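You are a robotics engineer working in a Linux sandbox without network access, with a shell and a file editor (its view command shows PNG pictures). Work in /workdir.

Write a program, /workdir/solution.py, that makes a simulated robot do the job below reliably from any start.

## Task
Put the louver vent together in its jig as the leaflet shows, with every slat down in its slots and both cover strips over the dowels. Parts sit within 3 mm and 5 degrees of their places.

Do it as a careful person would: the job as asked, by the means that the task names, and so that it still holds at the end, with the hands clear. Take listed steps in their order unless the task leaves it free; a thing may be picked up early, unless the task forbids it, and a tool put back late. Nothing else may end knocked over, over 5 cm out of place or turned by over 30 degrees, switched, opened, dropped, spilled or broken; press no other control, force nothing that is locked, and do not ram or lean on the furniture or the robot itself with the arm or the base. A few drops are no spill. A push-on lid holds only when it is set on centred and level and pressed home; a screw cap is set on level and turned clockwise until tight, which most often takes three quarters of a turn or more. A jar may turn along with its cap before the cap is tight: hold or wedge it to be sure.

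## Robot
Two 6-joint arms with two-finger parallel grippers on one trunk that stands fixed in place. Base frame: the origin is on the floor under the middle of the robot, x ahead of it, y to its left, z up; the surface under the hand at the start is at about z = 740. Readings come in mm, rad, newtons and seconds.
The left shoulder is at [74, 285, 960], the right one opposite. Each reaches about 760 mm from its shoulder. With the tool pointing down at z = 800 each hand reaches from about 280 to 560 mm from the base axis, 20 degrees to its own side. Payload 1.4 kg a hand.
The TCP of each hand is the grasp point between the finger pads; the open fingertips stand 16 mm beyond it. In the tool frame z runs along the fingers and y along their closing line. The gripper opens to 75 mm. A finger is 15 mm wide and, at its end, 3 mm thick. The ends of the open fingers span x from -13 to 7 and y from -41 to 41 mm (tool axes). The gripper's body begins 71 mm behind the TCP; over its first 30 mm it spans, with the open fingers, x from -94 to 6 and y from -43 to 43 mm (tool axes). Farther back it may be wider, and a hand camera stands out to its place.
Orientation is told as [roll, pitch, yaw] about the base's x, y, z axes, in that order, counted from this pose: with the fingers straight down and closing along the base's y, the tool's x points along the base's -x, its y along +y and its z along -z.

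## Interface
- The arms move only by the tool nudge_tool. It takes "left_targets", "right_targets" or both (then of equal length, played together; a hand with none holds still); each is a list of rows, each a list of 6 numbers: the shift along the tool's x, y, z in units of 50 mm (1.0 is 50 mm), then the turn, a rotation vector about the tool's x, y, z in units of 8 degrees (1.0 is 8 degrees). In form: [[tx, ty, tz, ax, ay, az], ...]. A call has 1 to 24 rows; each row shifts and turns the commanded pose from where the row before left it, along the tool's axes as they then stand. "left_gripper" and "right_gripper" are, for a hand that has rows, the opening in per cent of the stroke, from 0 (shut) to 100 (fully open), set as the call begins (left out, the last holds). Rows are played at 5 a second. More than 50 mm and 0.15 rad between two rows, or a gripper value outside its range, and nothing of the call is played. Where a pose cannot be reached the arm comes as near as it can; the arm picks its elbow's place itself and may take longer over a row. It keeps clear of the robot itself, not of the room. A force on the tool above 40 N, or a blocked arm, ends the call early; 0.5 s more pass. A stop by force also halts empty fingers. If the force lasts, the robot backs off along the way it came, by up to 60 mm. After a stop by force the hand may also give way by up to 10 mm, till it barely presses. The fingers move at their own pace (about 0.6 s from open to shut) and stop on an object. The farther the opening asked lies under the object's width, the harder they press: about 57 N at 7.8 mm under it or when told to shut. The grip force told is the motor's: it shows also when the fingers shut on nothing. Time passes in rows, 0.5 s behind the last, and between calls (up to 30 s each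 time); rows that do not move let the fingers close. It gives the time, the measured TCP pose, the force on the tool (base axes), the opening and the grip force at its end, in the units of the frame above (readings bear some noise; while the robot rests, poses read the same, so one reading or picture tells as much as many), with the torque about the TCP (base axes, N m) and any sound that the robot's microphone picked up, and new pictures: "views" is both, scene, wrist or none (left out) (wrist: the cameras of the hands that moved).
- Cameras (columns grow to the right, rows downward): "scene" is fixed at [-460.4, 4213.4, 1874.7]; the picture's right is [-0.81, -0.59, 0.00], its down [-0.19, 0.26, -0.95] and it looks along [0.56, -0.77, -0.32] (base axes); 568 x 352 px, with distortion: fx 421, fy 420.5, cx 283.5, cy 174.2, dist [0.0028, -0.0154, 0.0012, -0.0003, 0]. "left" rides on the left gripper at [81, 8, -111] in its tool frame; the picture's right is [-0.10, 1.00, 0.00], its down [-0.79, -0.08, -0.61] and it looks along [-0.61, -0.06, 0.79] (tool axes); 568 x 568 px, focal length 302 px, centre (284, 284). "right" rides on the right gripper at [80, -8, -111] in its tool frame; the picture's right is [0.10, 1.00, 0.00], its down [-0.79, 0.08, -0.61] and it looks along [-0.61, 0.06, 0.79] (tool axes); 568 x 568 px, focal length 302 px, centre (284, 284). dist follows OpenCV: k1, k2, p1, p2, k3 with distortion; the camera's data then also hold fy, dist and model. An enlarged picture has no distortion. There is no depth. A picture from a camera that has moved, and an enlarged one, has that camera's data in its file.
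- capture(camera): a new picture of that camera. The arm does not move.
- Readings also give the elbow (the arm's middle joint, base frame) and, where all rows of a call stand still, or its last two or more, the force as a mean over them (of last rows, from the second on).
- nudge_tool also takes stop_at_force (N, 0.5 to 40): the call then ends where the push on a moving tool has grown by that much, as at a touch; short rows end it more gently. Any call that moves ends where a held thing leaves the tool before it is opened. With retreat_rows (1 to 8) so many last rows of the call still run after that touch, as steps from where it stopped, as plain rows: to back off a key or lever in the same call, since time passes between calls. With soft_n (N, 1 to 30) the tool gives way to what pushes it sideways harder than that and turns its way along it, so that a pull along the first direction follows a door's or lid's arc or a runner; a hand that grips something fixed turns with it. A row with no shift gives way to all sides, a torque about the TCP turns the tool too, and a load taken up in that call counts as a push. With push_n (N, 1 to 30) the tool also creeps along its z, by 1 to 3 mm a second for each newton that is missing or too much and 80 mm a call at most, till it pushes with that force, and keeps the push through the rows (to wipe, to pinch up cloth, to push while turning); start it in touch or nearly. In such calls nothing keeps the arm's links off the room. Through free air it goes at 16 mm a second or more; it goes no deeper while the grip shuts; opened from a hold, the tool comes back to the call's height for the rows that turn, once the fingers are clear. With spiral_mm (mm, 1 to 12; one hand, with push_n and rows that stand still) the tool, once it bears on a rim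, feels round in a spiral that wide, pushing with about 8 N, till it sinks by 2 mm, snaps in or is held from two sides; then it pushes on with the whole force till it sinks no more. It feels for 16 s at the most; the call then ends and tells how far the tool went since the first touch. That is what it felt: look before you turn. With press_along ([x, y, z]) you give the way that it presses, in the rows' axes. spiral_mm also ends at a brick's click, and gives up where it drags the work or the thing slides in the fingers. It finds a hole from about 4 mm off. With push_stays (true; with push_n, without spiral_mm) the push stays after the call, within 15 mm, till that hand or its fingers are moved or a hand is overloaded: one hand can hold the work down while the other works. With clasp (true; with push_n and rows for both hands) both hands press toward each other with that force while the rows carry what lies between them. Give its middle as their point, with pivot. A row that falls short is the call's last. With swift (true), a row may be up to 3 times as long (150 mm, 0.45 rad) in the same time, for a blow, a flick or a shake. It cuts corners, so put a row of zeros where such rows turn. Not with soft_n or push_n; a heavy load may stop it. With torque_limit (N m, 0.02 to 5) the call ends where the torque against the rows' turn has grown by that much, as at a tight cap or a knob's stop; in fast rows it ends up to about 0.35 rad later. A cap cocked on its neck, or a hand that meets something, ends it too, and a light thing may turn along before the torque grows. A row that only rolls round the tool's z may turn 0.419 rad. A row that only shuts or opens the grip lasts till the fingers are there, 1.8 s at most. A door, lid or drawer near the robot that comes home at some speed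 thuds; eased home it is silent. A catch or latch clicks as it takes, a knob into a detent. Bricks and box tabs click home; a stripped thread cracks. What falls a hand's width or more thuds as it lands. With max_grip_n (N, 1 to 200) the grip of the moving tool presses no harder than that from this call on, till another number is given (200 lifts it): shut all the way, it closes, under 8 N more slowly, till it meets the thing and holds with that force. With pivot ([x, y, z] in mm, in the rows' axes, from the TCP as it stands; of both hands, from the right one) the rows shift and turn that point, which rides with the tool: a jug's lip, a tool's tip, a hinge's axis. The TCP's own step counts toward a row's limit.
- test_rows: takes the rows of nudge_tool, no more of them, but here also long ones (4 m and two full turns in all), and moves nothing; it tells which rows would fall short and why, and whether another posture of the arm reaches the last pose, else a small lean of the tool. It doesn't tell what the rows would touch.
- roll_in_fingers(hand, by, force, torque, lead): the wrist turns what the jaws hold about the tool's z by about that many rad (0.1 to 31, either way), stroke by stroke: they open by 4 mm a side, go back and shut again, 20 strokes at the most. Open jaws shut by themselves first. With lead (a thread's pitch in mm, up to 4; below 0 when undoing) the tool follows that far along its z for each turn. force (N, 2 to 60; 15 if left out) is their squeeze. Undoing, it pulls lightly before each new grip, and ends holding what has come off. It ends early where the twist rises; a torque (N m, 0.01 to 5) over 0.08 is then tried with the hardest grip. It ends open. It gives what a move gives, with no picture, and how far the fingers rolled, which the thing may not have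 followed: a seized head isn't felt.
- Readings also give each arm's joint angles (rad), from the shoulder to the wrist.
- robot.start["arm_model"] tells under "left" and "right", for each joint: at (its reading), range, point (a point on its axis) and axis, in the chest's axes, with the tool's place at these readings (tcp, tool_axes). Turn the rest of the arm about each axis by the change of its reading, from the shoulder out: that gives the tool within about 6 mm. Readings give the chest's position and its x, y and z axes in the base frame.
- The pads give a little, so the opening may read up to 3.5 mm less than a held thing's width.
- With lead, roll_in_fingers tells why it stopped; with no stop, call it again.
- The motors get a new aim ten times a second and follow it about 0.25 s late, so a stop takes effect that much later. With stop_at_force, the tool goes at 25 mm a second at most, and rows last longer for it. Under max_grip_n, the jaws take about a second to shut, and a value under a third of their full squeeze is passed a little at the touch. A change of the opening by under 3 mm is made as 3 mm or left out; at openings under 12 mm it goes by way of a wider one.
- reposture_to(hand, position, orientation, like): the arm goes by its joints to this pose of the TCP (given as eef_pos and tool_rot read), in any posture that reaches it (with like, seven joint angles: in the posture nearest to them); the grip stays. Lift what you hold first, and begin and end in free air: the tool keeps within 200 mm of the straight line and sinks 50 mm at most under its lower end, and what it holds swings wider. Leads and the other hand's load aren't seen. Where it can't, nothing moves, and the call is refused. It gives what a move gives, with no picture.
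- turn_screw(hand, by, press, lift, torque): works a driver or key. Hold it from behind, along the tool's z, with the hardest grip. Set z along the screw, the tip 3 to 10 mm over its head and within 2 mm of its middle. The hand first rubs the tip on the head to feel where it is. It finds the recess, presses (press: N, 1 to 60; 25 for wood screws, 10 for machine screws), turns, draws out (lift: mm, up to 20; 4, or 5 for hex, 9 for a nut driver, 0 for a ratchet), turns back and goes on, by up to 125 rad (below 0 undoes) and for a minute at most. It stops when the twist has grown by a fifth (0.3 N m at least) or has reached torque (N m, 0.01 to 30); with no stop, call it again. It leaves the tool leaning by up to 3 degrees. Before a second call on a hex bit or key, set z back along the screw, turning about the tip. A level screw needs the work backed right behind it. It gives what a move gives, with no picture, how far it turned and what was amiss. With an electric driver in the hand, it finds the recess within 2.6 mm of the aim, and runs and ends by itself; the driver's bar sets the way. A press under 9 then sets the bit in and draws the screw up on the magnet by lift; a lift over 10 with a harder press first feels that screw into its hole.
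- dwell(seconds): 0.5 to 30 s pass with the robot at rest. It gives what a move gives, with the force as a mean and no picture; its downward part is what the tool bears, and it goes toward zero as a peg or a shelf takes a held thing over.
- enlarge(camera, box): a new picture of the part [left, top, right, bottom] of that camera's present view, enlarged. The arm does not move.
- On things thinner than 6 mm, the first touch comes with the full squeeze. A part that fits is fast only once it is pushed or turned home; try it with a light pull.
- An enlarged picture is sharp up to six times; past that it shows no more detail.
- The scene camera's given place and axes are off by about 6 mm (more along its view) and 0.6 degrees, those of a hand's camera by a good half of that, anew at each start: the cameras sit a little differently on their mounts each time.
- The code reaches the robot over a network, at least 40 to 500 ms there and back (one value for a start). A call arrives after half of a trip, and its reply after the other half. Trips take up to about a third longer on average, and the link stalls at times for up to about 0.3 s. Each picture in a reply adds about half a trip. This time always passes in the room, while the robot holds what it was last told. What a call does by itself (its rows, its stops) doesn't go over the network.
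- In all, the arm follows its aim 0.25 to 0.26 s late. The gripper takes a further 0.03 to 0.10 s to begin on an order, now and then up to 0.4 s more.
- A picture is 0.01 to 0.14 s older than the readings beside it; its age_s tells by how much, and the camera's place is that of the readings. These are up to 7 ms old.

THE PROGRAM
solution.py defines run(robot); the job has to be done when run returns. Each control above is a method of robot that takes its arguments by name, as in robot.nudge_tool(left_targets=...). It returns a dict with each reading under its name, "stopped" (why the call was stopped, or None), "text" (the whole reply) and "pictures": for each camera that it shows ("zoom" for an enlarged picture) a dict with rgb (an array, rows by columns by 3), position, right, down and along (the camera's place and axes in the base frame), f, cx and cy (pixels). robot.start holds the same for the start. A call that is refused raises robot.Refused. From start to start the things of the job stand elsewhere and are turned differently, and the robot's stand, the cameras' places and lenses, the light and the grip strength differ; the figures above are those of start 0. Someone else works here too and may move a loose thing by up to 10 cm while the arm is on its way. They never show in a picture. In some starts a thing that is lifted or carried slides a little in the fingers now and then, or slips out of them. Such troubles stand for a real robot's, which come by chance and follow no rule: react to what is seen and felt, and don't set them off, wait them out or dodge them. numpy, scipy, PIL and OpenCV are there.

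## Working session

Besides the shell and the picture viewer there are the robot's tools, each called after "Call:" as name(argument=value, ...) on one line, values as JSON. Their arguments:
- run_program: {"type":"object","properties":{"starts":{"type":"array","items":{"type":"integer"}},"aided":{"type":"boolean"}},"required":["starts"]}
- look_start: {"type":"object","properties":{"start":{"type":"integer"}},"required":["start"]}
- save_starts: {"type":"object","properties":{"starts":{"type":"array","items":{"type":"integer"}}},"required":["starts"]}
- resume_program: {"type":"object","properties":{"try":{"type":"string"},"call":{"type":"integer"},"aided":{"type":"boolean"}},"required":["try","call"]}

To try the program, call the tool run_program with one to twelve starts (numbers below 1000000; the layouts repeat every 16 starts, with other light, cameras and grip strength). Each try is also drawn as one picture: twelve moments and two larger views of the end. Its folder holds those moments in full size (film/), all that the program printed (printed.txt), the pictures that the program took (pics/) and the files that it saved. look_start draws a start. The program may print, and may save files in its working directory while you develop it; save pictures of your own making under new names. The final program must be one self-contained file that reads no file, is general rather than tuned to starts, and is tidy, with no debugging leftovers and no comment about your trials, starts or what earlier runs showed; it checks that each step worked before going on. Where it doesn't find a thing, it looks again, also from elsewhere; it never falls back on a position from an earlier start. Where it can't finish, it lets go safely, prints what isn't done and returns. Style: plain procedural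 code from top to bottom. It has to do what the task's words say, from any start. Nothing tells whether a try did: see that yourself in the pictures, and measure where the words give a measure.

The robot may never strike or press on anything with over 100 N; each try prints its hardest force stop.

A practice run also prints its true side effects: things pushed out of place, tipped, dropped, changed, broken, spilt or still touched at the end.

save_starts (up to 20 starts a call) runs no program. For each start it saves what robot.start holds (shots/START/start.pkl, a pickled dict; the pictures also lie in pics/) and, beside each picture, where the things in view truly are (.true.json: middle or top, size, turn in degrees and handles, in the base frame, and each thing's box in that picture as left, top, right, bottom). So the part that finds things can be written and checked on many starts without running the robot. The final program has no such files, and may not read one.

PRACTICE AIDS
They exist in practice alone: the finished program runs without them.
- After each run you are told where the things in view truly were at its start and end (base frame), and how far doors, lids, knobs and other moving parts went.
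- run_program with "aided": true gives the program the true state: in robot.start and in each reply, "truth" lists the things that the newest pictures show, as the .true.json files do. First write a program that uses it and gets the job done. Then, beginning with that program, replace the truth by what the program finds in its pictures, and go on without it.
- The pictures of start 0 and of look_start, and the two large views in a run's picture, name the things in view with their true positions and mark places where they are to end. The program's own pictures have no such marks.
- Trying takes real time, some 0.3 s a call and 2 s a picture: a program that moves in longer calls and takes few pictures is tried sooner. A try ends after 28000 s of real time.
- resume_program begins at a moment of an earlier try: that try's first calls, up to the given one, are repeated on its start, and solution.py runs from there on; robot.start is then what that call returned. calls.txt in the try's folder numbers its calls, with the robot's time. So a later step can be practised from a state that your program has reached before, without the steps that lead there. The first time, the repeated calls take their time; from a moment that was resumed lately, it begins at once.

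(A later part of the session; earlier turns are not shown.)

```bash
cd /workdir; cat src/h_job.py
```

```text
# ---------------------------------------------------------------- taking and placing
# The way into each seat, in the seat's frame: rows of x, then y and z of the end that goes in first
# and y and z of the other end. Each part feels along what it meets, so the rows overshoot a little.

STILE_WAY = (168, [(4, -4, 32, -4, 32), (4, -4, 18, -4, 28), (4, -4, 7, -4, 18), (-3.5, -4, 7, -4, 18),
                   (-3.5, -4, 6.5, -4, 6.5), (0, 3.5, 6, 3.5, 6), (0, 1.5, 0, 1.5, 0)])
WAY_IN = {
    'near stile': STILE_WAY, 'far stile': STILE_WAY,
    'rail': (82, [(3.5, 4, 45, 4, 45), (3.5, 4, 26, 4, 33), (3.5, 4, 14.5, 4, 23), (-3.5, 4, 14.5, 4, 23),
                  (-3.5, 4, 14, 4, 14), (0, -3.5, 14, -3.5, 14), (0, -1, 0, -1, 0)]),
    'dowel': (100, [(0, 0, 55, 0, 55), (0, 0, 42, 0, 42), (0, 0, 35, 0, 35)]),
    'slat': (87, [(3.5, 14, 58, 14, 58), (3.5, 5, 45, 5, 56), (3.5, -1.4, 37, 3, 48), (-3, -1.5, 36, 3, 47),
                  (-3, -1.5, 35, 3, 42.5), (-3, -1.5, 34, -1.5, 36), (0, -0.5, 26, -0.5, 26), (0, 0, 0, 0, 0)]),
    'strip': (149, [(0, 0, 36, 0, 36), (0, 0, 26, 0, 26), (0, 0, 14, 0, 14), (0, 0, 0, 0, 0)])}
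SLIDES = (28, -28, 56, -56, 84, -84)


def way_in(kind, lift, mirrored):
    half, rows = WAY_IN[kind]
    x, y1, z1, y2, z2 = np.array(rows, float).T
    z1, z2, sign = np.maximum(z1 - lift, 0), np.maximum(z2 - lift, 0), -1 if mirrored else 1
    slope = sign * np.degrees(0.5 / half)
    return shift(sign * x, (y1 + y2) / 2, (z1 + z2) / 2) @ spin(0, slope * (z1 - z2), slope * (y2 - y1))


def borne_out(tally, least=0.42):
    return support(tally) > least and tally[1, 0] + 1.5 > 0.8 * least * tally[1, 1]


def refit(name, views, doubts, about=np.eye(4), loose=None, slides=()):
    """Fit a thing anew, allowing it more and more to have moved. Gives the best tally that is borne out."""
    saved, best = snapshot(), (0, None, None)
    for k, (doubt, slide) in enumerate([(doubt, 0) for doubt in doubts] + [(doubts[-1], slide) for slide in slides]):
        NODE[name]['T'] = NODE[name]['T'] @ shift(slide)
        loosen(loose or name, doubt, about)
        tally = sum(measure_all(view, [name])[name] for view in views)
        score = credit(tally) - 0.03 * min(k, 4)
        if borne_out(tally) and score > best[0] and (tally[1, 0] > 6 or not slide):
            best = score, snapshot(), tally
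        restore(saved)
        if best[0] > 0.65:
            break
    if best[1]:
        restore(best[1])
    take_reading(views[-1]['reply'])
    return best[2]


def refit_in_hand(name, views, slides=()):
    """A held part can slide on the pads and swing about them. True if it is seen."""
    doubts = [spread((mm, 0.1, mm), (0.2, degrees, 0.2)) for mm, degrees in ((0.7, 0.7), (4, 4), (13, 11))]
    doubts = doubts[:2] if NODE[name]['kind'] == 'dowel' and len(views) < 2 else doubts
    return refit(name, views, doubts, inv(NODE[name]['T']) @ PADS, slides=slides) is not None


def views_on(hand, name, points=()):
    """This hand's view as it stands, enlarged too if the part is small in it; its neighbours are fitted."""
    views = [take_view(hand)]
    neighbours(name, views[0])
    for view in close_view(views[0], np.vstack([marks(name), *points])):
        neighbours(name, view)
        views = [view]
    return views


def forget(name):
    """Take a thing as lost; a slat or dowel that stood in its holder is lost with it."""
    holder = NODE[name]['parent']
    NODE[holder if holder in ('comb', 'block') else name]['known'] = False


def let_go(hand, width):
    """Open the fingers; the part is then taken to be where they held it."""
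    name = ARM[hand]['holds']
    set_node(name, 'jig', inv(pose('jig')) @ pose(name), spread(1, 0.5))
    ARM[hand]['holds'] = None
    set_grip(hand, max(width, 13))


def still_there(hand, name):
    """Look whether a part lies where it lay. A bar's end has to be seen, if need be from elsewhere."""
    holder, views = NODE[name]['parent'], views_on(hand, name)
    if holder in HANDS:
        return refit_in_hand(name, views)
    doubts, loose = [spread(0.7, 0.3), spread(3, 1.5)], name if holder == 'jig' else holder
    tally = refit(name, views, doubts, loose=loose)
    if tally is None or tally[1, 1] < 4:
        go(hand, choose_view(hand, [marks(name)]))
        tally = refit(name, views_on(hand, name), doubts, loose=loose)
    if tally is None:
        forget(name)
    return tally is not None


def take(leg):
    """Look at the part from just over it, grip it and lift it."""
    hand, name = leg['hand'], leg['name']
    holder = NODE[name]['parent']
    aloft = holder in HANDS

    def tool(mm):
        return within_reach(hand, back_off(pose(name) @ leg['approach'], mm, aloft))

    go(hand, tool(70), leg['opening'])
    if not still_there(hand, name):
        raise Setback(f'the {name} was not where it had been')
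    if gap(pose(hand), tool(70))[0] > 25:
        go(hand, tool(70))
    settle(hand, tool(30), within=1.5)
    glide(hand, [pose(name) @ leg['approach']], 5, jiggle=0.5)
    set_grip(hand, 0)
    if ARM[hand]['width'] < leg['width'] - 4.2:
        set_grip(hand, leg['opening'])
        glide(hand, [back_off(pose(hand), 60, aloft)])
        if not aloft:
            forget(name)
        raise Setback(f'the fingers missed the {name}')
    askew = min(gap(leg['approach'], S @ leg['grasp'])[1] for S in symmetries(NODE[name]['kind'])) / 10
    set_node(name, hand, inv(leg['grasp']), spread(0.3, 0.5))
    loosen(name, spread((1.5 + askew, 0, 1.5 + askew), (0.5, 1 + askew, 0.3)), leg['grasp'] @ PADS)
    ARM[hand].update(holds=name, misses=0)
    if aloft:
        ARM[holder]['holds'] = None
        set_grip(holder, ARM[holder]['width'] + 20)
        glide(holder, [back_off(pose(holder), 55, True)])
    else:
        start = pose(hand)
        glide(hand, [back_off(start, 28, False)], 4, jiggle=0.5)
        glide(hand, [within_reach(hand, back_off(start, 70, False))])
    refit_in_hand(name, [take_view(hand)])


def leave(leg):
    """Bring the held part to its stopover: hold it out to the other hand, or set it on the table."""
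    hand, name = leg['hand'], leg['name']
    T = leg['stopover'] @ leg['grasp']
    if leg['aloft']:
        go(hand, T)
        settle(hand, T)
        return
    go(hand, back_off(T, 40, False))
    refit_in_hand(name, [view_of(OTHER[hand], [marks(name)])], SLIDES)
    T = leg['stopover'] @ inv(NODE[name]['T'])
    settle(hand, back_off(T, 20, False))
    glide(hand, [back_off(T, -8, False)], 3)
    let_go(hand, leg['width'] + 18)
    glide(hand, [back_off(T, 60, False)])


def surroundings(seat):
    """Points of the jig and of the seated parts close to a seat."""
    points = np.vstack([put(pose(n), MODEL[NODE[n]['kind']]['edges'][:, :3]) for n in ['jig'] + JOB['seated']])
    local = put(inv(seat_frame(seat) @ seat['fit']), points)
    near = np.flatnonzero((np.abs(local) < MODEL[seat['kind']]['half'] + 25).all(1) & (points[:, 2] > TABLE + BOARD + 5))
    return points[near[::len(near) // 60 + 1]]


def off_seat(name, seat, part=None):
    """How far the two ends of a part lie from their places, in the seat's axes."""
    half = MODEL[seat['kind']]['half'][0]
    ends = triple([-half, half], 0, 0)
    have = put(inv(seat_frame(seat)) @ pose(name), ends)
    want = put(seat['fit'] if part is None else part, ends)
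    return min((have - want, have[::-1] - want), key=np.linalg.norm)


def height(leg, seat):
    """How far a part stands over the place at which it is to be let go."""
    return off_seat(leg['name'], seat, leg['part'])[:, 2].mean()


def tool_at(leg, seat, offset):
    """The tool's pose that holds the part so far off the place at which it is to be let go."""
    return seat_frame(seat) @ offset @ leg['part'] @ inv(NODE[leg['name']]['T'])


def work_in(leg, seat, way):
    """Take a loose-fitting part along its way in, pushing while it hangs back. True if it went in."""
    hand, name, out = leg['hand'], leg['name'], seat_frame(seat)[:3, 2]

    def work_to(offsets, forces):
        glide(hand, tool_at(leg, seat, offsets), 1.5, 0.5, push=-out * forces[0])
        for newtons in (*forces[1:], None):
            behind = height(leg, seat) - offsets[-1][2, 3]
            if behind < 1.5 or not newtons:
                return behind
            glide(hand, [tool_at(leg, seat, shift(z=behind - 2) @ offsets[-1])], 2.5, 0.7, 1.3, -out * newtons)

    if work_to(way[2:-1], [0, 2.5]) > 3.5:
        return False
    weight = 2 * (seat['kind'] != 'slat')
    behind = work_to(way[-1:], weight + np.array([0, 3, 6, 10]))
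    glide(hand, [tool_at(leg, seat, shift(z=behind))], 3, 0.5, push=-out * weight)
    refit_in_hand(name, views_on(OTHER[hand], name, [surroundings(seat)]))
    return off_seat(name, seat, leg['part'])[:, 2].max() < (8 if seat['kind'] in ('slat', 'strip') else 4)


def drive_home(leg, seat):
    """Press a held dowel into its tight hole, harder each time. False if it stands beside the hole."""
    hand, high = leg['hand'], height(leg, seat)
    for count, newtons in enumerate(DOWEL_PUSHES):
        try:
            glide(hand, [tool_at(leg, seat, shift(z=high - 1))], 8, 0.3, 0.6, -UP * newtons)
        except Setback:
            return True
        glide(hand, [tool_at(leg, seat, shift(z=height(leg, seat) + 0.3 * newtons))], 10, 0.3, 0.6, -UP)
        high = height(leg, seat)
        if high < 0.8 or count == 1 and high > 35.5:
            break
    return high < 35.5


def release(leg, seat):
    hand, out = leg['hand'], seat_frame(seat)[:3, 2]
    let_go(hand, leg['release'])
    glide(hand, [frame(out * 25) @ pose(hand), frame(out * 35 + UP * 30) @ pose(hand)], 6)


def watch(hand, name, seat):
    """Take a hand's camera to a new place from which it sees the part and its seat."""
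    post = choose_view(hand, [marks(name), surroundings(seat)], JOB['eyes'])
    JOB['eyes'].append((post @ NODE[hand + ' camera']['T'])[:3, 3])
    go(hand, post, 0)


def put_in(leg, seat):
    """Carry the held part over its seat, work it in while the other hand watches, and let go."""
    hand, name, kind = leg['hand'], leg['name'], seat['kind']
    way = way_in(kind, leg['part'][2, 3] if kind == 'slat' else 0, ARM[hand]['misses'] % 2)
    ARM[hand]['misses'] += 1
    go(hand, tool_at(leg, seat, way[0]))
    settle(hand, tool_at(leg, seat, way[0]), within=3)
    watch(OTHER[hand], name, seat)
    around = [surroundings(seat)]
    if not refit_in_hand(name, views_on(hand, name, around) + views_on(OTHER[hand], name, around), SLIDES):
        raise Setback(f'the {name} was not seen in the hand')
    if gap(pose(hand), tool_at(leg, seat, way[0]))[0] > 12:
        raise Setback(f'the {name} had slid in the fingers')
    settle(hand, tool_at(leg, seat, way[1]), 5)
    if kind == 'dowel':
        glide(hand, tool_at(leg, seat, way[2:]), 1.5, 0.5)
    if not (drive_home(leg, seat) if kind == 'dowel' else work_in(leg, seat, way)):
        glide(hand, tool_at(leg, seat, way[1::-1]), 3, jiggle=0.6)
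        raise Setback(f'the {name} did not go in')
    release(leg, seat)


def drive_again(leg, seat):
    """Grip a dowel that stands too high in its hole afresh, and press it on."""
    hand, name = leg['hand'], leg['name']
    T = seat_frame(seat) @ shift(z=height(leg, seat)) @ leg['part'] @ leg['grasp']
    go(hand, back_off(T, 50, False), leg['release'])
    settle(hand, back_off(T, 22, False))
    glide(hand, [T], 3, jiggle=0.5)
    set_grip(hand, 0)
    set_node(name, hand, inv(pose(hand)) @ pose(name), spread(0.5, 0.5))
    ARM[hand]['holds'] = name
    drive_home(leg, seat)
    release(leg, seat)


def push_home(leg, seat, newtons):
    """Press a part that stands too high down into its seat with the shut fingertips."""
    hand, F, half = leg['hand'], seat_frame(seat), MODEL[seat['kind']]['half']
    high = off_seat(leg['name'], seat)[:, 2]
    along = np.clip((high[1] - high[0]) / 10, -0.6, 0.6) * half[0]
    R = (F @ leg['part'] @ leg['grasp'])[:3, :3]
    tip = (np.interp(R[:, 0] @ F[:3, 2], (-0.1, 0.1), (FINGER_FRONT, FINGER[0, 1])), 0, 16)
    over, down = (frame(put(F, [(along, 0, half[2] + z)])[0] - R @ tip, R) for z in (high.max() + 10, -2))
    go(hand, back_off(over, 30, False), 0)
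    settle(hand, over, 6)
    glide(hand, [down], 1.5, jiggle=0.5)
    glide(hand, [pose(hand)], 2.5, 0.5, 1, -F[:3, 2] * newtons)
    glide(hand, [over, back_off(over, 40, False)], 6)


def see_in_seat(hand, name, seat):
    """Find a part that was let go in or over its seat, if need be from other places."""
    F, tilt = seat_frame(seat), np.degrees(1 / MODEL[seat['kind']]['half'][0])
    doubts = [spread((mm, mm, z), (2 * mm, tilt * z / 2, tilt * mm)) for mm, z in ((0.7, 0.7), (1.5, 8), (3, 22))]
    for mover in (None, OTHER[hand], hand):
        if mover:
            watch(mover, name, seat)
        views = views_on(OTHER[hand], name, [surroundings(seat)]) + views_on(hand, name)
        set_node(name, 'jig', inv(pose('jig')) @ F @ seat['fit'], spread(0.5, 0.2))
        if refit(name, views, doubts, inv(seat['fit'])) is not None:
            return
    forget(name)
    raise Setback(f'the {name} was not seen in its seat')


def check_seat(leg, seat):
    """Look whether a part that was let go sits in its seat, and press it home if it stands proud."""
    name = leg['name']
    for newtons in (3, 7, 12, None):
        see_in_seat(leg['hand'], name, seat)
        off = off_seat(name, seat)
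        if np.abs(off[:, :2]).max() < 4 and off[:, 2].max() < 2:
            return
        if np.abs(off[:, :2]).max() > 4 and seat['kind'] != 'dowel' or not newtons:
            break
        drive_again(leg, seat) if seat['kind'] == 'dowel' else push_home(leg, seat, newtons)
    raise (DeadEnd if seat['kind'] == 'dowel' else Setback)(f'the {name} does not sit in its seat')


# ---------------------------------------------------------------- the job

def next_leg(seat):
    """Plan for the part of this kind that is in a hand, astray or else the handiest."""
    spare = [n for n, node in NODE.items() if node['kind'] == seat['kind'] and n not in JOB['seated']]
    held = [n for n in spare if NODE[n]['parent'] in HANDS]
    for name in [] if held else spare:
        while not known(name):
            search(name if NODE[name]['parent'] == 'jig' else NODE[name]['parent'])
    astray = [n for n in spare if NODE[n]['parent'] == 'jig']
    legs, why = [], None
    for name in held or astray or sorted({spare[0], spare[-1]}):
        try:
            legs.append(plan_leg(name, seat))
        except Setback as setback:
            why = setback
    if not legs:
        raise why
    return min(legs, key=lambda leg: leg['cost'])


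def notice_drops():
    take_reading(JOB['robot'].dwell(seconds=0.5))
    for hand in HANDS:
        name = ARM[hand]['holds']
        if name and ARM[hand]['width'] < 1.2:
            let_go(hand, 0)
            forget(name)


def put_away(hand):
    """Lower what a hand still holds onto a free place of the bench, and let go."""
    name, rng = ARM[hand]['holds'], JOB['rng']
    low = marks(name)[:, 2].min() - TABLE
    T = frame(rng.uniform((-300, -300, -low), (300, 300, -low), (3000, 3))) @ pose(hand)
    T[:, :3, :3] = spin(z=rng.uniform(-90, 90, len(T)))[:, :3, :3] @ T[:, :3, :3]
    T = T[reach_cost(hand, T, back_off(T, 60, False)) < np.inf]
    arms = balls(hand, solve(hand, back_off(T, 12, False))[0], ARM[hand]['width'] + 18, load_of(hand))
    T = T[np.argmax(np.minimum(clearance(arms, obstacles()), 10) - np.linalg.norm(T[:, :3, 3] - pose(hand)[:3, 3], axis=1) / 300)]
    go(hand, back_off(T, 50, False))
    glide(hand, [back_off(T, -4, False)], 4)
    let_go(hand, ARM[hand]['width'] + 18)
    glide(hand, [back_off(T, 60, False)])


def fill(seat):
    """Get a part into this seat."""
    JOB.update(eyes=[], setbacks=[], shyness=0)
    for _ in range(40):
        try:
            notice_drops()
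            leg = next_leg(seat)
            if 'approach' in leg:
                take(leg)
            elif 'stopover' in leg:
                leave(leg)
            else:
                put_in(leg, seat)
                check_seat(leg, seat)
                seat['name'] = leg['name']
                JOB['seated'].append(leg['name'])
                return
        except Setback as setback:
            JOB['setbacks'].append(setback)
            if len(JOB['setbacks']) > 11:
                raise DeadEnd(setback)
    raise DeadEnd('it took too many steps')


def run(robot):
    JOB.update(robot=robot, seated=[])
    build_models()
    start_filter(robot.start)
    for hand in HANDS:
        measure_fingers(make_view(hand, robot.start['pictures'][hand]))
    survey()
    for seat in list_seats():
        try:
            fill(seat)
        except DeadEnd as why:
            print(f'Not done: the {seat["title"]} and what follows it; {why}.')
            break
    for hand in HANDS:
        try:
            if ARM[hand]['holds']:
                put_away(hand)
            park(hand)
        except Setback as setback:
            print(f'The {hand} hand was not drawn back: {setback}.')
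```

```bash
cd /workdir; cat src/a_head.py src/b_models.py src/c_filter.py
```

```text
"""Put the louver vent together in its jig.

The hand cameras measure everything. Edge models of the parts are fitted to each picture, and one
Kalman filter holds the poses of the parts together with the errors of both arms. Grasps, views and
paths are chosen from the arm model. Lengths are in mm, poses are 4 x 4 matrices in the base frame.
"""
import itertools

import cv2
import numpy as np
from scipy.ndimage import gaussian_filter1d
from scipy.sparse.csgraph import dijkstra
from scipy.spatial import ConvexHull
from scipy.spatial.distance import cdist
from scipy.spatial.transform import Rotation

HANDS = ('left', 'right')
OTHER = {'left': 'right', 'right': 'left'}
TABLE = 740.0
STROKE = 75.0
UP = np.array([0.0, 0.0, 1.0])

JOB = {}      # the robot, the filter's covariance and the random generator
ARM = {}      # per hand: its build, its errors, its last reading and its command
NODE = {}     # per frame in the filter: its parent, its pose there and its place in the covariance
MODEL = {}    # per kind of thing: edges, solids and size


# ---------------------------------------------------------------- poses

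def unit(v):
    v = np.asarray(v, float)
    return v / np.maximum(np.linalg.norm(v, axis=-1, keepdims=True), 1e-12)


def turn(v):
    v = np.asarray(v, float)
    return Rotation.from_rotvec(v.reshape(-1, 3)).as_matrix().reshape(v.shape + (3,))


def frame(p=(0, 0, 0), R=np.eye(3)):
    p, R = np.asarray(p, float), np.asarray(R, float)
    T = np.zeros(np.broadcast_shapes(p.shape[:-1], R.shape[:-2]) + (4, 4))
    T[..., :3, :3], T[..., :3, 3], T[..., 3, 3] = R, p, 1
    return T


def triple(x, y, z):
    return np.stack(np.broadcast_arrays(x, y, z), -1).astype(float)


def shift(x=0, y=0, z=0):
    return frame(triple(x, y, z))


def spin(x=0, y=0, z=0):
    """A pure turn by a rotation vector in degrees."""
    return frame(R=turn(np.radians(triple(x, y, z))))


def inv(T):
    R = np.swapaxes(T[..., :3, :3], -1, -2)
    return frame(-(R @ T[..., :3, 3:])[..., 0], R)


def put(T, points):
    return np.asarray(points, float) @ np.swapaxes(T[..., :3, :3], -1, -2) + T[..., None, :3, 3]


def twist(d):
    return frame(d[..., :3], turn(d[..., 3:]))


def untwist(T):
    return np.r_[T[:3, 3], Rotation.from_matrix(T[:3, :3]).as_rotvec()]


def adjoint(T):
    R = T[:3, :3]
    return np.block([[R, np.cross(T[:3, 3], R.T).T], [np.zeros((3, 3)), R]])


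def gap(A, B):
    """Distance in mm and angle in degrees between two poses."""
    d = untwist(inv(A) @ B)
    return np.linalg.norm(d[:3]), np.degrees(np.linalg.norm(d[3:]))


def spread(mm, degrees):
    return np.r_[np.broadcast_to(mm, 3), np.radians(np.broadcast_to(degrees, 3))]


def grid(*axes):
    return [g.ravel() for g in np.meshgrid(*axes, indexing='ij')]


# ---------------------------------------------------------------- arm model

# Balls round the hand, as rows of centre and radius in the tool frame: palm, wrist, camera and fingers.
PALM_BALLS = np.array([(x, y, -78, 34) for x in (-68, -44, -20) for y in (-30, 30)]
                      + [(-44, 0, -120, 52), (25, 0, -122, 24), (58, 0, -122, 24), (86, 0, -120, 28)], float)
OWN_BALLS = np.vstack([PALM_BALLS[[0, 1, 4, 5, 6]], (86, 0, -124, 38), (-10, 0, -10, 38)])
STIFFNESS = np.array([80, 80, 80, 10, 10, 10])    # N m per rad


def learn_arm(start, hand):
    """Read the link lengths and joint ranges from the robot's own description."""
    told = start['arm_model'][hand]
    used = [0, 1, 3, 4, 5, 6]
    points = np.array(told['point'])[used] + start['chest position']
    axes = unit(np.array(told['axis'])[used])
    T = frame(np.add(told['tcp'], start['chest position']),
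              Rotation.from_matrix(np.array(told['tool_axes']).T).as_matrix())
    wrist = points[5] + axes[5] * ((points[4] - points[5]) @ axes[5])
    arm = ARM[hand] = dict(
        base=points[0] * [1, 1, 0],
        shoulder=(np.linalg.norm(points[1, :2] - points[0, :2]), points[1, 2]),
        links=np.linalg.norm(np.diff(np.vstack([points[1:4], wrist]), axis=0), axis=1),
        wrist=put(inv(T), [wrist])[0], errors=np.zeros(12), holds=None)
    at = angles(hand, T)[0]
    sign = np.sign((forward(hand, at)[2] * axes).sum(1))
    ends = at[:, None] + sign[:, None] * (np.array(told['range'])[used] - np.array(told['at'])[used, None])
    arm['low'], arm['high'] = ends.min(1), ends.max(1)


def angles(hand, T):
    """Joint angles for tool poses, and by how many mm the arm could still stretch."""
    arm = ARM[hand]
    upper, fore, last = arm['links']
    x, y, z = T[..., :3, 0], T[..., :3, 1], T[..., :3, 2]
    wrist = T[..., :3, 3] + T[..., :3, :3] @ arm['wrist'] - arm['base']
    out = unit(wrist * [1, 1, 0])
    side = np.cross(UP, out)
    lean = np.arcsin(np.clip((z * side).sum(-1), -1, 1))
    dip = np.pi / 2 - np.arctan2((z * out).sum(-1), -z[..., 2])
    r = (wrist * out).sum(-1) - arm['shoulder'][0] - last * np.cos(dip)
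    h = wrist[..., 2] - arm['shoulder'][1] + last * np.sin(dip)
    span = np.hypot(r, h)
    bend = np.arccos(np.clip((span ** 2 - upper ** 2 - fore ** 2) / (2 * upper * fore), -1, 1))
    lift = -np.arctan2(h, r) - np.arctan2(fore * np.sin(bend), upper + fore * np.cos(bend))
    roll = np.arctan2((x * side).sum(-1), (y * side).sum(-1))
    a = np.stack([np.arctan2(out[..., 1], out[..., 0]), lift, bend, dip - lift - bend, lean, roll], -1)
    return a, upper + fore - span


def forward(hand, a):
    """Tool pose, a point on each joint's axis and those axes, for joint angles."""
    arm = ARM[hand]
    out = triple(np.cos(a[..., 0]), np.sin(a[..., 0]), 0)
    side = np.cross(UP, out)
    points = [arm['base'] + 0 * out, arm['base'] + out * arm['shoulder'][0] + UP * arm['shoulder'][1]]
    for k, length in enumerate(arm['links']):
        dip = a[..., 1:k + 2].sum(-1, keepdims=True)
        link = out * np.cos(dip) - UP * np.sin(dip)
        points.append(points[-1] + length * link)
    lean, roll = a[..., 4:5], a[..., 5:6]
    z = link * np.cos(lean) + side * np.sin(lean)
    across = side * np.cos(lean) - link * np.sin(lean)
    y = across * np.cos(roll) - np.cross(across, z) * np.sin(roll)
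    R = np.stack([np.cross(y, z), y, z], -1)
    axes = np.stack([UP + 0 * out, side, side, side, np.cross(link, side), z], -2)
    return frame(points[-1] - R @ arm['wrist'], R), np.stack(points + points[-1:], -2), axes


def weight_torques(hand, a):
    """Rough torque of the arm's own weight on each joint, in N m."""
    T, points, axes = forward(hand, a)
    centres = [(points[..., k, :] + points[..., k + 1, :]) / 2 for k in (1, 2, 3, 4)]
    centres.append(put(T, [(-25, 0, -85)])[..., 0, :])
    torques = np.zeros(a.shape)
    for k, (centre, kg) in enumerate(zip(centres, (1.3, 1.0, 0.45, 0.4, 0.75))):
        moment = np.cross(centre[..., None, :] - points, -UP * kg * 0.00981)
        torques[..., :k + 2] += (moment * axes).sum(-1)[..., :k + 2]
    return torques


def joint_errors(hand, a):
    errors = ARM[hand]['errors']
    return errors[:6] + errors[6:] * weight_torques(hand, a)


def true_pose(hand, a):
    """Where the tool truly is when the joints read a; also the joints' points and axes."""
    base = NODE[hand + ' base']['T']
    T, points, axes = forward(hand, a + joint_errors(hand, a))
    return base @ T @ NODE[hand + ' play']['T'], put(base, points), axes @ base[:3, :3].T


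def own_room(hand, a):
    """How far a hand stays from where the robot would stop it for its trunk or the arm's own shoulder."""
    T, points, _ = forward(hand, a)
    centres, radii = put(T, OWN_BALLS[:, :3]), OWN_BALLS[:, 3]
    trunk = np.hypot(np.maximum(centres[..., 0] - 137, 0), np.maximum(centres[..., 2] - 866, 0))
    out = centres - points[..., 1:2, :]
    upper = unit(points[..., 2:3, :] - points[..., 1:2, :])
    arm = np.linalg.norm(out - upper * np.maximum((out * upper).sum(-1, keepdims=True), 0), axis=-1) - 42
    foot = np.linalg.norm(np.maximum(np.abs(centres - ARM[hand]['base']) - UP * 960, 0), axis=-1) - 56
    return (np.minimum(np.minimum(trunk, arm), foot) - radii).min(-1) - JOB['shyness']


def solve(hand, T):
    """The joint readings that truly put the tool at T, and the room left to the arm's limits."""
    arm = ARM[hand]
    a, stretch = angles(hand, inv(NODE[hand + ' base']['T']) @ T @ inv(NODE[hand + ' play']['T']))
    a = a - joint_errors(hand, a)
    upper, fore = arm['links'][:2]
    span = np.sqrt(upper ** 2 + fore ** 2 + 2 * upper * fore * np.cos(np.maximum(a[..., 2], 0)))
    limits = 100 * np.minimum(a - arm['low'], arm['high'] - a)[..., [0, 1, 3, 4, 5]].min(-1) - 6
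    folded = 100 * (arm['high'][2] - a[..., 2]) - 10
    return a, np.min([stretch - 5, upper + fore - span - 5, limits, folded, own_room(hand, a) - 2], 0)


# ---------------------------------------------------------------- shapes of the things
# A part's frame lies in its middle, x along it and z up as it sits in the vent. The jig's frame
# lies on the table, x away from the robot and y to the left.

BOARD = 12.6                   # the jig's floor over the table
STOP = (121.0, 169.0, 12.8)    # inner faces of the red stops, and their height
PAD = (81.0, 129.0, 3.0)       # the raised middle of the jig
HOLE = (101.0, 149.0)          # the dowels' places
SLANT = 40.0                   # of the slots from upright, in degrees
SLOT_TOPS = -92.3 + 30.54 * np.arange(8)
SLOT_WIDTH = 9.2               # along the stile
SLOT_FLOOR = -13.6
# Sections of a finger: height in the tool frame, its back edge and its thickness.
FINGER = np.array([(16, -8.4, 1.6), (6, -17.5, 3.3), (0, -21.6, 4.4), (-10.7, -28.2, 6.3), (-26, -38, 12.6),
                   (-36, -55, 20), (-45, -73, 25), (-57, -94, 28)])
FINGER_FRONT = 7.0


def hull(points):
    planes = ConvexHull(np.array(points, float)).equations
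    return planes[np.unique(np.round(planes, 4), axis=0, return_index=True)[1]]


def corners(half):
    return np.array(list(itertools.product((-1, 1), repeat=3))) * half


def block(xs, ys, zs):
    return hull(list(itertools.product(xs, ys, zs)))


def line(a, b, n, weight=1.0):
    """Edge samples: rows of place, direction and weight."""
    a, b = np.array(a, float), np.array(b, float)
    inset = 1 / max(np.linalg.norm(b - a), 4)
    t = inset + (1 - 2 * inset) * (np.arange(n) + 0.5) / n
    return np.c_[a + t[:, None] * (b - a), np.tile(unit(b - a), (n, 1)), np.full(n, weight)]


def loop(points, counts, weight=1.0):
    return np.vstack([line(points[k], points[(k + 1) % len(points)], n, weight)
                      for k, n in enumerate(counts) if n])


def rim(x, y, z, counts, weight=1.0):
    return loop([(x, y, z), (-x, y, z), (-x, -y, z), (x, -y, z)], counts * 2, weight)


def ring(x, z, radius):
    t = np.arange(12) * np.pi / 6
    return np.c_[triple(x + radius * np.cos(t), radius * np.sin(t), z), triple(-np.sin(t), np.cos(t), 0), 1 + 0 * t]


def bar(half, along, across):
    x, y, z = half
    edges = [rim(x, y, h, [along, across]) for h in (z, -z)]
    edges += [line((a, b, -z), (a, b, z), max(2, int(z / 3))) for a in (-x, x) for b in (-y, y)]
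    return edges, [block((-x, x), (-y, y), (-z, z))]


def jig_shape():
    x, y, height = STOP
    edges, solids = [], []
    for sx, sy in itertools.product((-1, 1), repeat=2):
        outline = np.array([(x, y), (x - 60.5, y), (x - 60.5, y + 17), (x + 17, y + 17),
                            (x + 17, y - 50.5), (x, y - 50.5)]) * (sx, sy)
        heights = (BOARD, BOARD + height)
        edges += [loop([(*p, z) for p in outline], [6, 3, 8, 8, 3, 6]) for z in heights]
        edges += [line((*p, heights[0]), (*p, heights[1]), 2) for p in outline[1:]]
        solids += [block(outline[[1, 3], 0], outline[[1, 3], 1], heights),
                   block(outline[[3, 5], 0], outline[[3, 5], 1], heights)]
    for x, y, z in ((*PAD[:2], BOARD + PAD[2]), (141.8, 190.0, BOARD)):
        edges.append(rim(x, y, z, [10, 16], 0.5))
        solids.append(block((-x, x), (-y, y), (0, z - 0.5)))
    return edges, solids


def stile_shape(side):
    """The slots open toward side * y and their tops lean toward +x."""
    out, face, back = -19 * side, 19 * side, 9 * side
    lean = (19 - SLOT_FLOOR) * np.tan(np.radians(SLANT))
    edges = [line((-130, out, 19), (130, out, 19), 26)]
    edges += [line((-168, y, -19), (168, y, -19), 16, 0.5) for y in (out, face)]
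    solids = [block((-168, 168), (out, back), (-19, 0)), block((-130, 130), (out, back), (-19, 19)),
              block((-168, 168), (out, face), (-19, SLOT_FLOOR))]
    for s in (-1, 1):
        edges += [line((130 * s, out, 19), (130 * s, face, 19), 6), ring(HOLE[1] * s, 0, 5),
                  loop([(130 * s, out, 0), (168 * s, out, 0), (168 * s, face, 0), (130 * s, face, 0)], [5, 6, 5, 0])]
        for y in (out, face):
            edges += [line((130 * s, y, 0), (130 * s, y, 19), 3), line((168 * s, y, -19), (168 * s, y, 0), 3)]
        solids.append(block((130 * s, 168 * s), (out, face), (-19, 0)))
    for a, b in zip(SLOT_TOPS - SLOT_WIDTH / 2, SLOT_TOPS + SLOT_WIDTH / 2):
        edges += [loop([(a, face, 19), (a, back, 19), (b, back, 19), (b, face, 19)], [2, 2, 2, 0]),
                  loop([(a, face, 19), (a - lean, face, SLOT_FLOOR), (b - lean, face, SLOT_FLOOR), (b, face, 19)],
                       [4, 1, 4, 0])]
    for a, b in zip(np.r_[-130, SLOT_TOPS + SLOT_WIDTH / 2], np.r_[SLOT_TOPS - SLOT_WIDTH / 2, 130]):
        edges.append(line((a, face, 19), (b, face, 19), 3))
        section = [(x, 19) for x in (a, b)] + [(x - lean * (abs(x) < 130), SLOT_FLOOR) for x in (a, b)]
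        solids.append(hull([(x, y, z) for x, z in section for y in (back, face)]))
    return edges, solids


def rail_shape():
    edges = [rim(120, 19, 19, [24, 6])]
    for s in (-1, 1):
        edges += [ring(HOLE[0] * s, 19, 5), line((-81.7, 19 * s, -19), (81.7, 19 * s, -19), 10, 0.5),
                  loop([(81.7 * s, -19, 0), (120 * s, -19, 0), (120 * s, 19, 0), (81.7 * s, 19, 0)], [4, 4, 4, 0])]
        for y in (-19, 19):
            edges += [line((81.7 * s, y, 0), (81.7 * s, y, -19), 3), line((120 * s, y, 19), (120 * s, y, 0), 3)]
    return edges, [block((-120, 120), (-19, 19), (0, 19)), block((-81.7, 81.7), (-19, 19), (-19, 19))]


def dowel_shape():
    """Its outline as seen from +z; the model is turned about x to face each camera."""
    edges = [line((-27, y, 0), (27, y, 0), 14) for y in (-5, 5)]
    return edges, [block((-29, 29), (-3.5, 3.5), (-3.5, 3.5))]


def leaflet_shape():
    foot, top = [(x, y, -132.5) for x in (-210, 210) for y in (-96.5, 96.5)], [(-210, 0, 132.5), (210, 0, 132.5)]
    edges = [line(foot[k], foot[k + 2], 40) for k in (0, 1)]
    edges += [line(p, top[k // 2], 24) for k, p in enumerate(foot)]
    return edges, [hull(foot + top)]


def finger_points(side):
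    return np.array([(x, side * y, z) for z, back, thick in FINGER for x in (back, FINGER_FRONT) for y in (0, thick)])


def finger_shape(side):
    """Its edges are those that the hand's own camera sees against the room when it is open."""
    outer = [(FINGER_FRONT, side * thick, z) for z, back, thick in FINGER[:5]]
    inner = [(back, 0, z) for z, back, thick in FINGER[:5]]
    edges = [line(row[k], row[k + 1], 4) for row in (outer, inner) for k in range(4)]
    edges.append(line((FINGER_FRONT, -side, 16), (FINGER_FRONT, 2.6 * side, 16), 2))
    points = finger_points(side)
    return edges, [hull(points[:16]), hull(points[12:])]


def build_models():
    strip = bar((168, 17, 6), 28, 5)
    strip[0].extend(ring(HOLE[1] * s, z, 5.6) for s in (-1, 1) for z in (-6, 6))
    palm = [block((-94, 8), (-62, 62), (-101, -55)), block((-90, 2), (-46, 46), (-215, -100)),
            block((0, 102), (-24, 24), (-138, -102))]
    shapes = {
        'jig': (jig_shape(), (142, 190, BOARD)),
        'near stile': (stile_shape(1), (168, 19, 19)),
        'far stile': (stile_shape(-1), (168, 19, 19)),
        'rail': (rail_shape(), (120, 19, 19)),
        'strip': (strip, (168, 17, 6)),
        'slat': (bar((91.5, 3, 18), 18, 2), (91.5, 3, 18)),
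        'dowel': (dowel_shape(), (29, 5, 5)),
        'comb': (bar((70, 112, 10), 6, 8), (70, 112, 10)),
        'block': (bar((90, 19, 11), 16, 4), (90, 19, 11)),
        'leaflet': (leaflet_shape(), (210, 96.5, 132.5)),
        'finger+': (finger_shape(1), (94, 28, 57)),
        'finger-': (finger_shape(-1), (94, 28, 57)),
        'palm': (([np.zeros((0, 7))], palm), (102, 62, 215)),
        'link': (bar((34, 34, 34), 1, 1), (34, 34, 34)),
        'beam': (([np.zeros((0, 7))], [block((-200, 160), (-545, 545), (770, 859))]), (200, 545, 859)),
        'mast': (([np.zeros((0, 7))], [block((-70, 35), (-40, 40), (859, 1600))]), (70, 40, 1600)),
    }
    for kind, ((edges, solids), half) in shapes.items():
        most = max(len(s) for s in solids)
        padded = [np.pad(s, ((0, most - len(s)), (0, 0)), 'edge') for s in solids]
        MODEL[kind] = dict(edges=np.vstack(edges), solids=np.array(padded), half=np.array(half, float))


# ---------------------------------------------------------------- the filter
# Each node is a frame that hangs on a parent: the floor (None), a hand or another node. Its error
# is a twist in its own axes. A hand's true pose follows from its reading and the arm's errors.

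PLAY = spread(1.2, 0.2)        # what the arm's error model leaves over at any one posture


def new_states(sigmas):
    P = JOB['P']
    JOB['P'] = np.pad(P, (0, len(sigmas)))
    at = slice(len(P), len(P) + len(sigmas))
    JOB['P'][at, at] = np.diag(np.square(sigmas))
    return at


def set_node(name, parent, T, sigmas, kind=None):
    """Make a node, or start it afresh, at the pose T in its parent's frame."""
    if name not in NODE:
        NODE[name] = dict(at=new_states(sigmas), kind=kind)
    at, P = NODE[name]['at'], JOB['P']
    P[at], P[:, at] = 0, 0
    P[at, at] = np.diag(np.square(sigmas))
    NODE[name].update(parent=parent, T=T, known=True)


def loosen(name, sigmas, about=np.eye(4)):
    """Add doubt to a node, told in a frame that has the given pose in the node's own."""
    at, root = NODE[name]['at'], adjoint(about) * sigmas
    JOB['P'][at, at] += root @ root.T


def start_filter(start):
    JOB.update(P=np.zeros((0, 0)), rng=np.random.default_rng(1), shyness=0, bench=None)
    for hand in HANDS:
        learn_arm(start, hand)
        ARM[hand].update(read=reading(start, hand), command=reading(start, hand), bias=np.zeros(6),
                         at=new_states([0.035] * 6 + [0, 0.002, 0.003, 0.025, 0.025, 0.02]))
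        set_node(hand + ' base', None, np.eye(4), np.zeros(6))
        loosen(hand + ' base', spread(6, 1.2), frame(ARM[hand]['base'] + UP * ARM[hand]['shoulder'][1]))
        set_node(hand + ' play', None, np.eye(4), PLAY)
        mount = inv(ARM[hand]['read']) @ camera_pose(start['pictures'][hand])
        set_node(hand + ' camera', hand, mount, spread(3, 0.45))
    take_reading(start)


def reading(reply, hand):
    R = Rotation.from_euler('xyz', reply[hand + '_tool_rot']).as_matrix() @ np.diag([-1.0, 1.0, -1.0])
    return frame(reply[hand + '_eef_pos'], R)


def camera_pose(picture):
    axes = np.c_[picture['right'], picture['down'], picture['along']]
    return frame(picture['position'], Rotation.from_matrix(axes).as_matrix())


def take_reading(reply):
    """Follow the arms to their new readings; the farther one went, the less its play is known."""
    JOB['reply'] = {key: value for key, value in reply.items() if key != 'pictures'}
    for hand in HANDS:
        arm, play = ARM[hand], NODE[hand + ' play']
        T = reading(reply, hand)
        mm, degrees = gap(arm['read'], T)
        far = mm / 200 + degrees / 35
        keep = np.exp(-far ** 2 / (far + 0.5))
        play['T'] = twist(keep * untwist(play['T']))
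        JOB['P'][play['at']] *= keep
        JOB['P'][:, play['at']] *= keep
        loosen(hand + ' play', PLAY * np.sqrt(1 - keep ** 2))
        arm.update(read=T, angles=angles(hand, T)[0], width=reply[hand + '_width'], true=None)


def tool_state(hand):
    arm = ARM[hand]
    if arm['true'] is None:
        T, points, axes = true_pose(hand, arm['angles'])
        joints = np.c_[np.cross(points, axes), axes].T
        arm['true'] = T, np.c_[joints, joints * weight_torques(hand, arm['angles'])]
    return arm['true']


def pose(name):
    if name is None:
        return np.eye(4)
    if name in HANDS:
        return tool_state(name)[0]
    return pose(NODE[name]['parent']) @ NODE[name]['T']


def influence(name):
    """How a frame's pose in the room moves with each state of the filter."""
    if name is None:
        return np.zeros((6, len(JOB['P'])))
    if name in HANDS:
        B = influence(name + ' base')
        B[:, NODE[name + ' play']['at']] = adjoint(pose(name))
        B[:, ARM[name]['at']] = tool_state(name)[1]
        return B
    B = influence(NODE[name]['parent'])
    B[:, NODE[name]['at']] += adjoint(pose(name))
    return B


def relation(name, other, offset=np.eye(4)):
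    """How the twist of a frame against another moves with the states, in the first one's axes."""
    return adjoint(inv(pose(name) @ offset)) @ (influence(name) - influence(other))


def absorb(A, H, g, floor):
    """Take in a measurement of the twist A x, given by its information H and gradient g."""
    P = JOB['P']
    PA = P @ A.T
    K = PA @ np.linalg.inv(np.eye(6) + H @ (A @ PA + np.diag(floor ** 2)))
    dx = K @ g
    P -= K @ H @ PA.T
    JOB['P'] = (P + P.T) / 2
    for node in NODE.values():
        node['T'] = node['T'] @ twist(dx[node['at']])
    for arm in ARM.values():
        arm.update(errors=arm['errors'] + dx[arm['at']], true=None)


def snapshot():
    return JOB['P'].copy(), {k: dict(v) for k, v in NODE.items()}, {k: dict(v) for k, v in ARM.items()}


def restore(saved):
    JOB['P'] = saved[0].copy()
    for table, kept in zip((NODE, ARM), saved[1:]):
        table.clear()
        table.update({k: dict(v) for k, v in kept.items()})


def known(name):
    return name is None or name in HANDS or NODE[name]['known'] and known(NODE[name]['parent'])


def things():
    return [name for name, node in NODE.items() if node['kind'] and known(name)]


def family(name):
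    """A thing and what stands in it."""
    return [name] + [n for n, node in NODE.items() if node['parent'] == name and node['known']]
```

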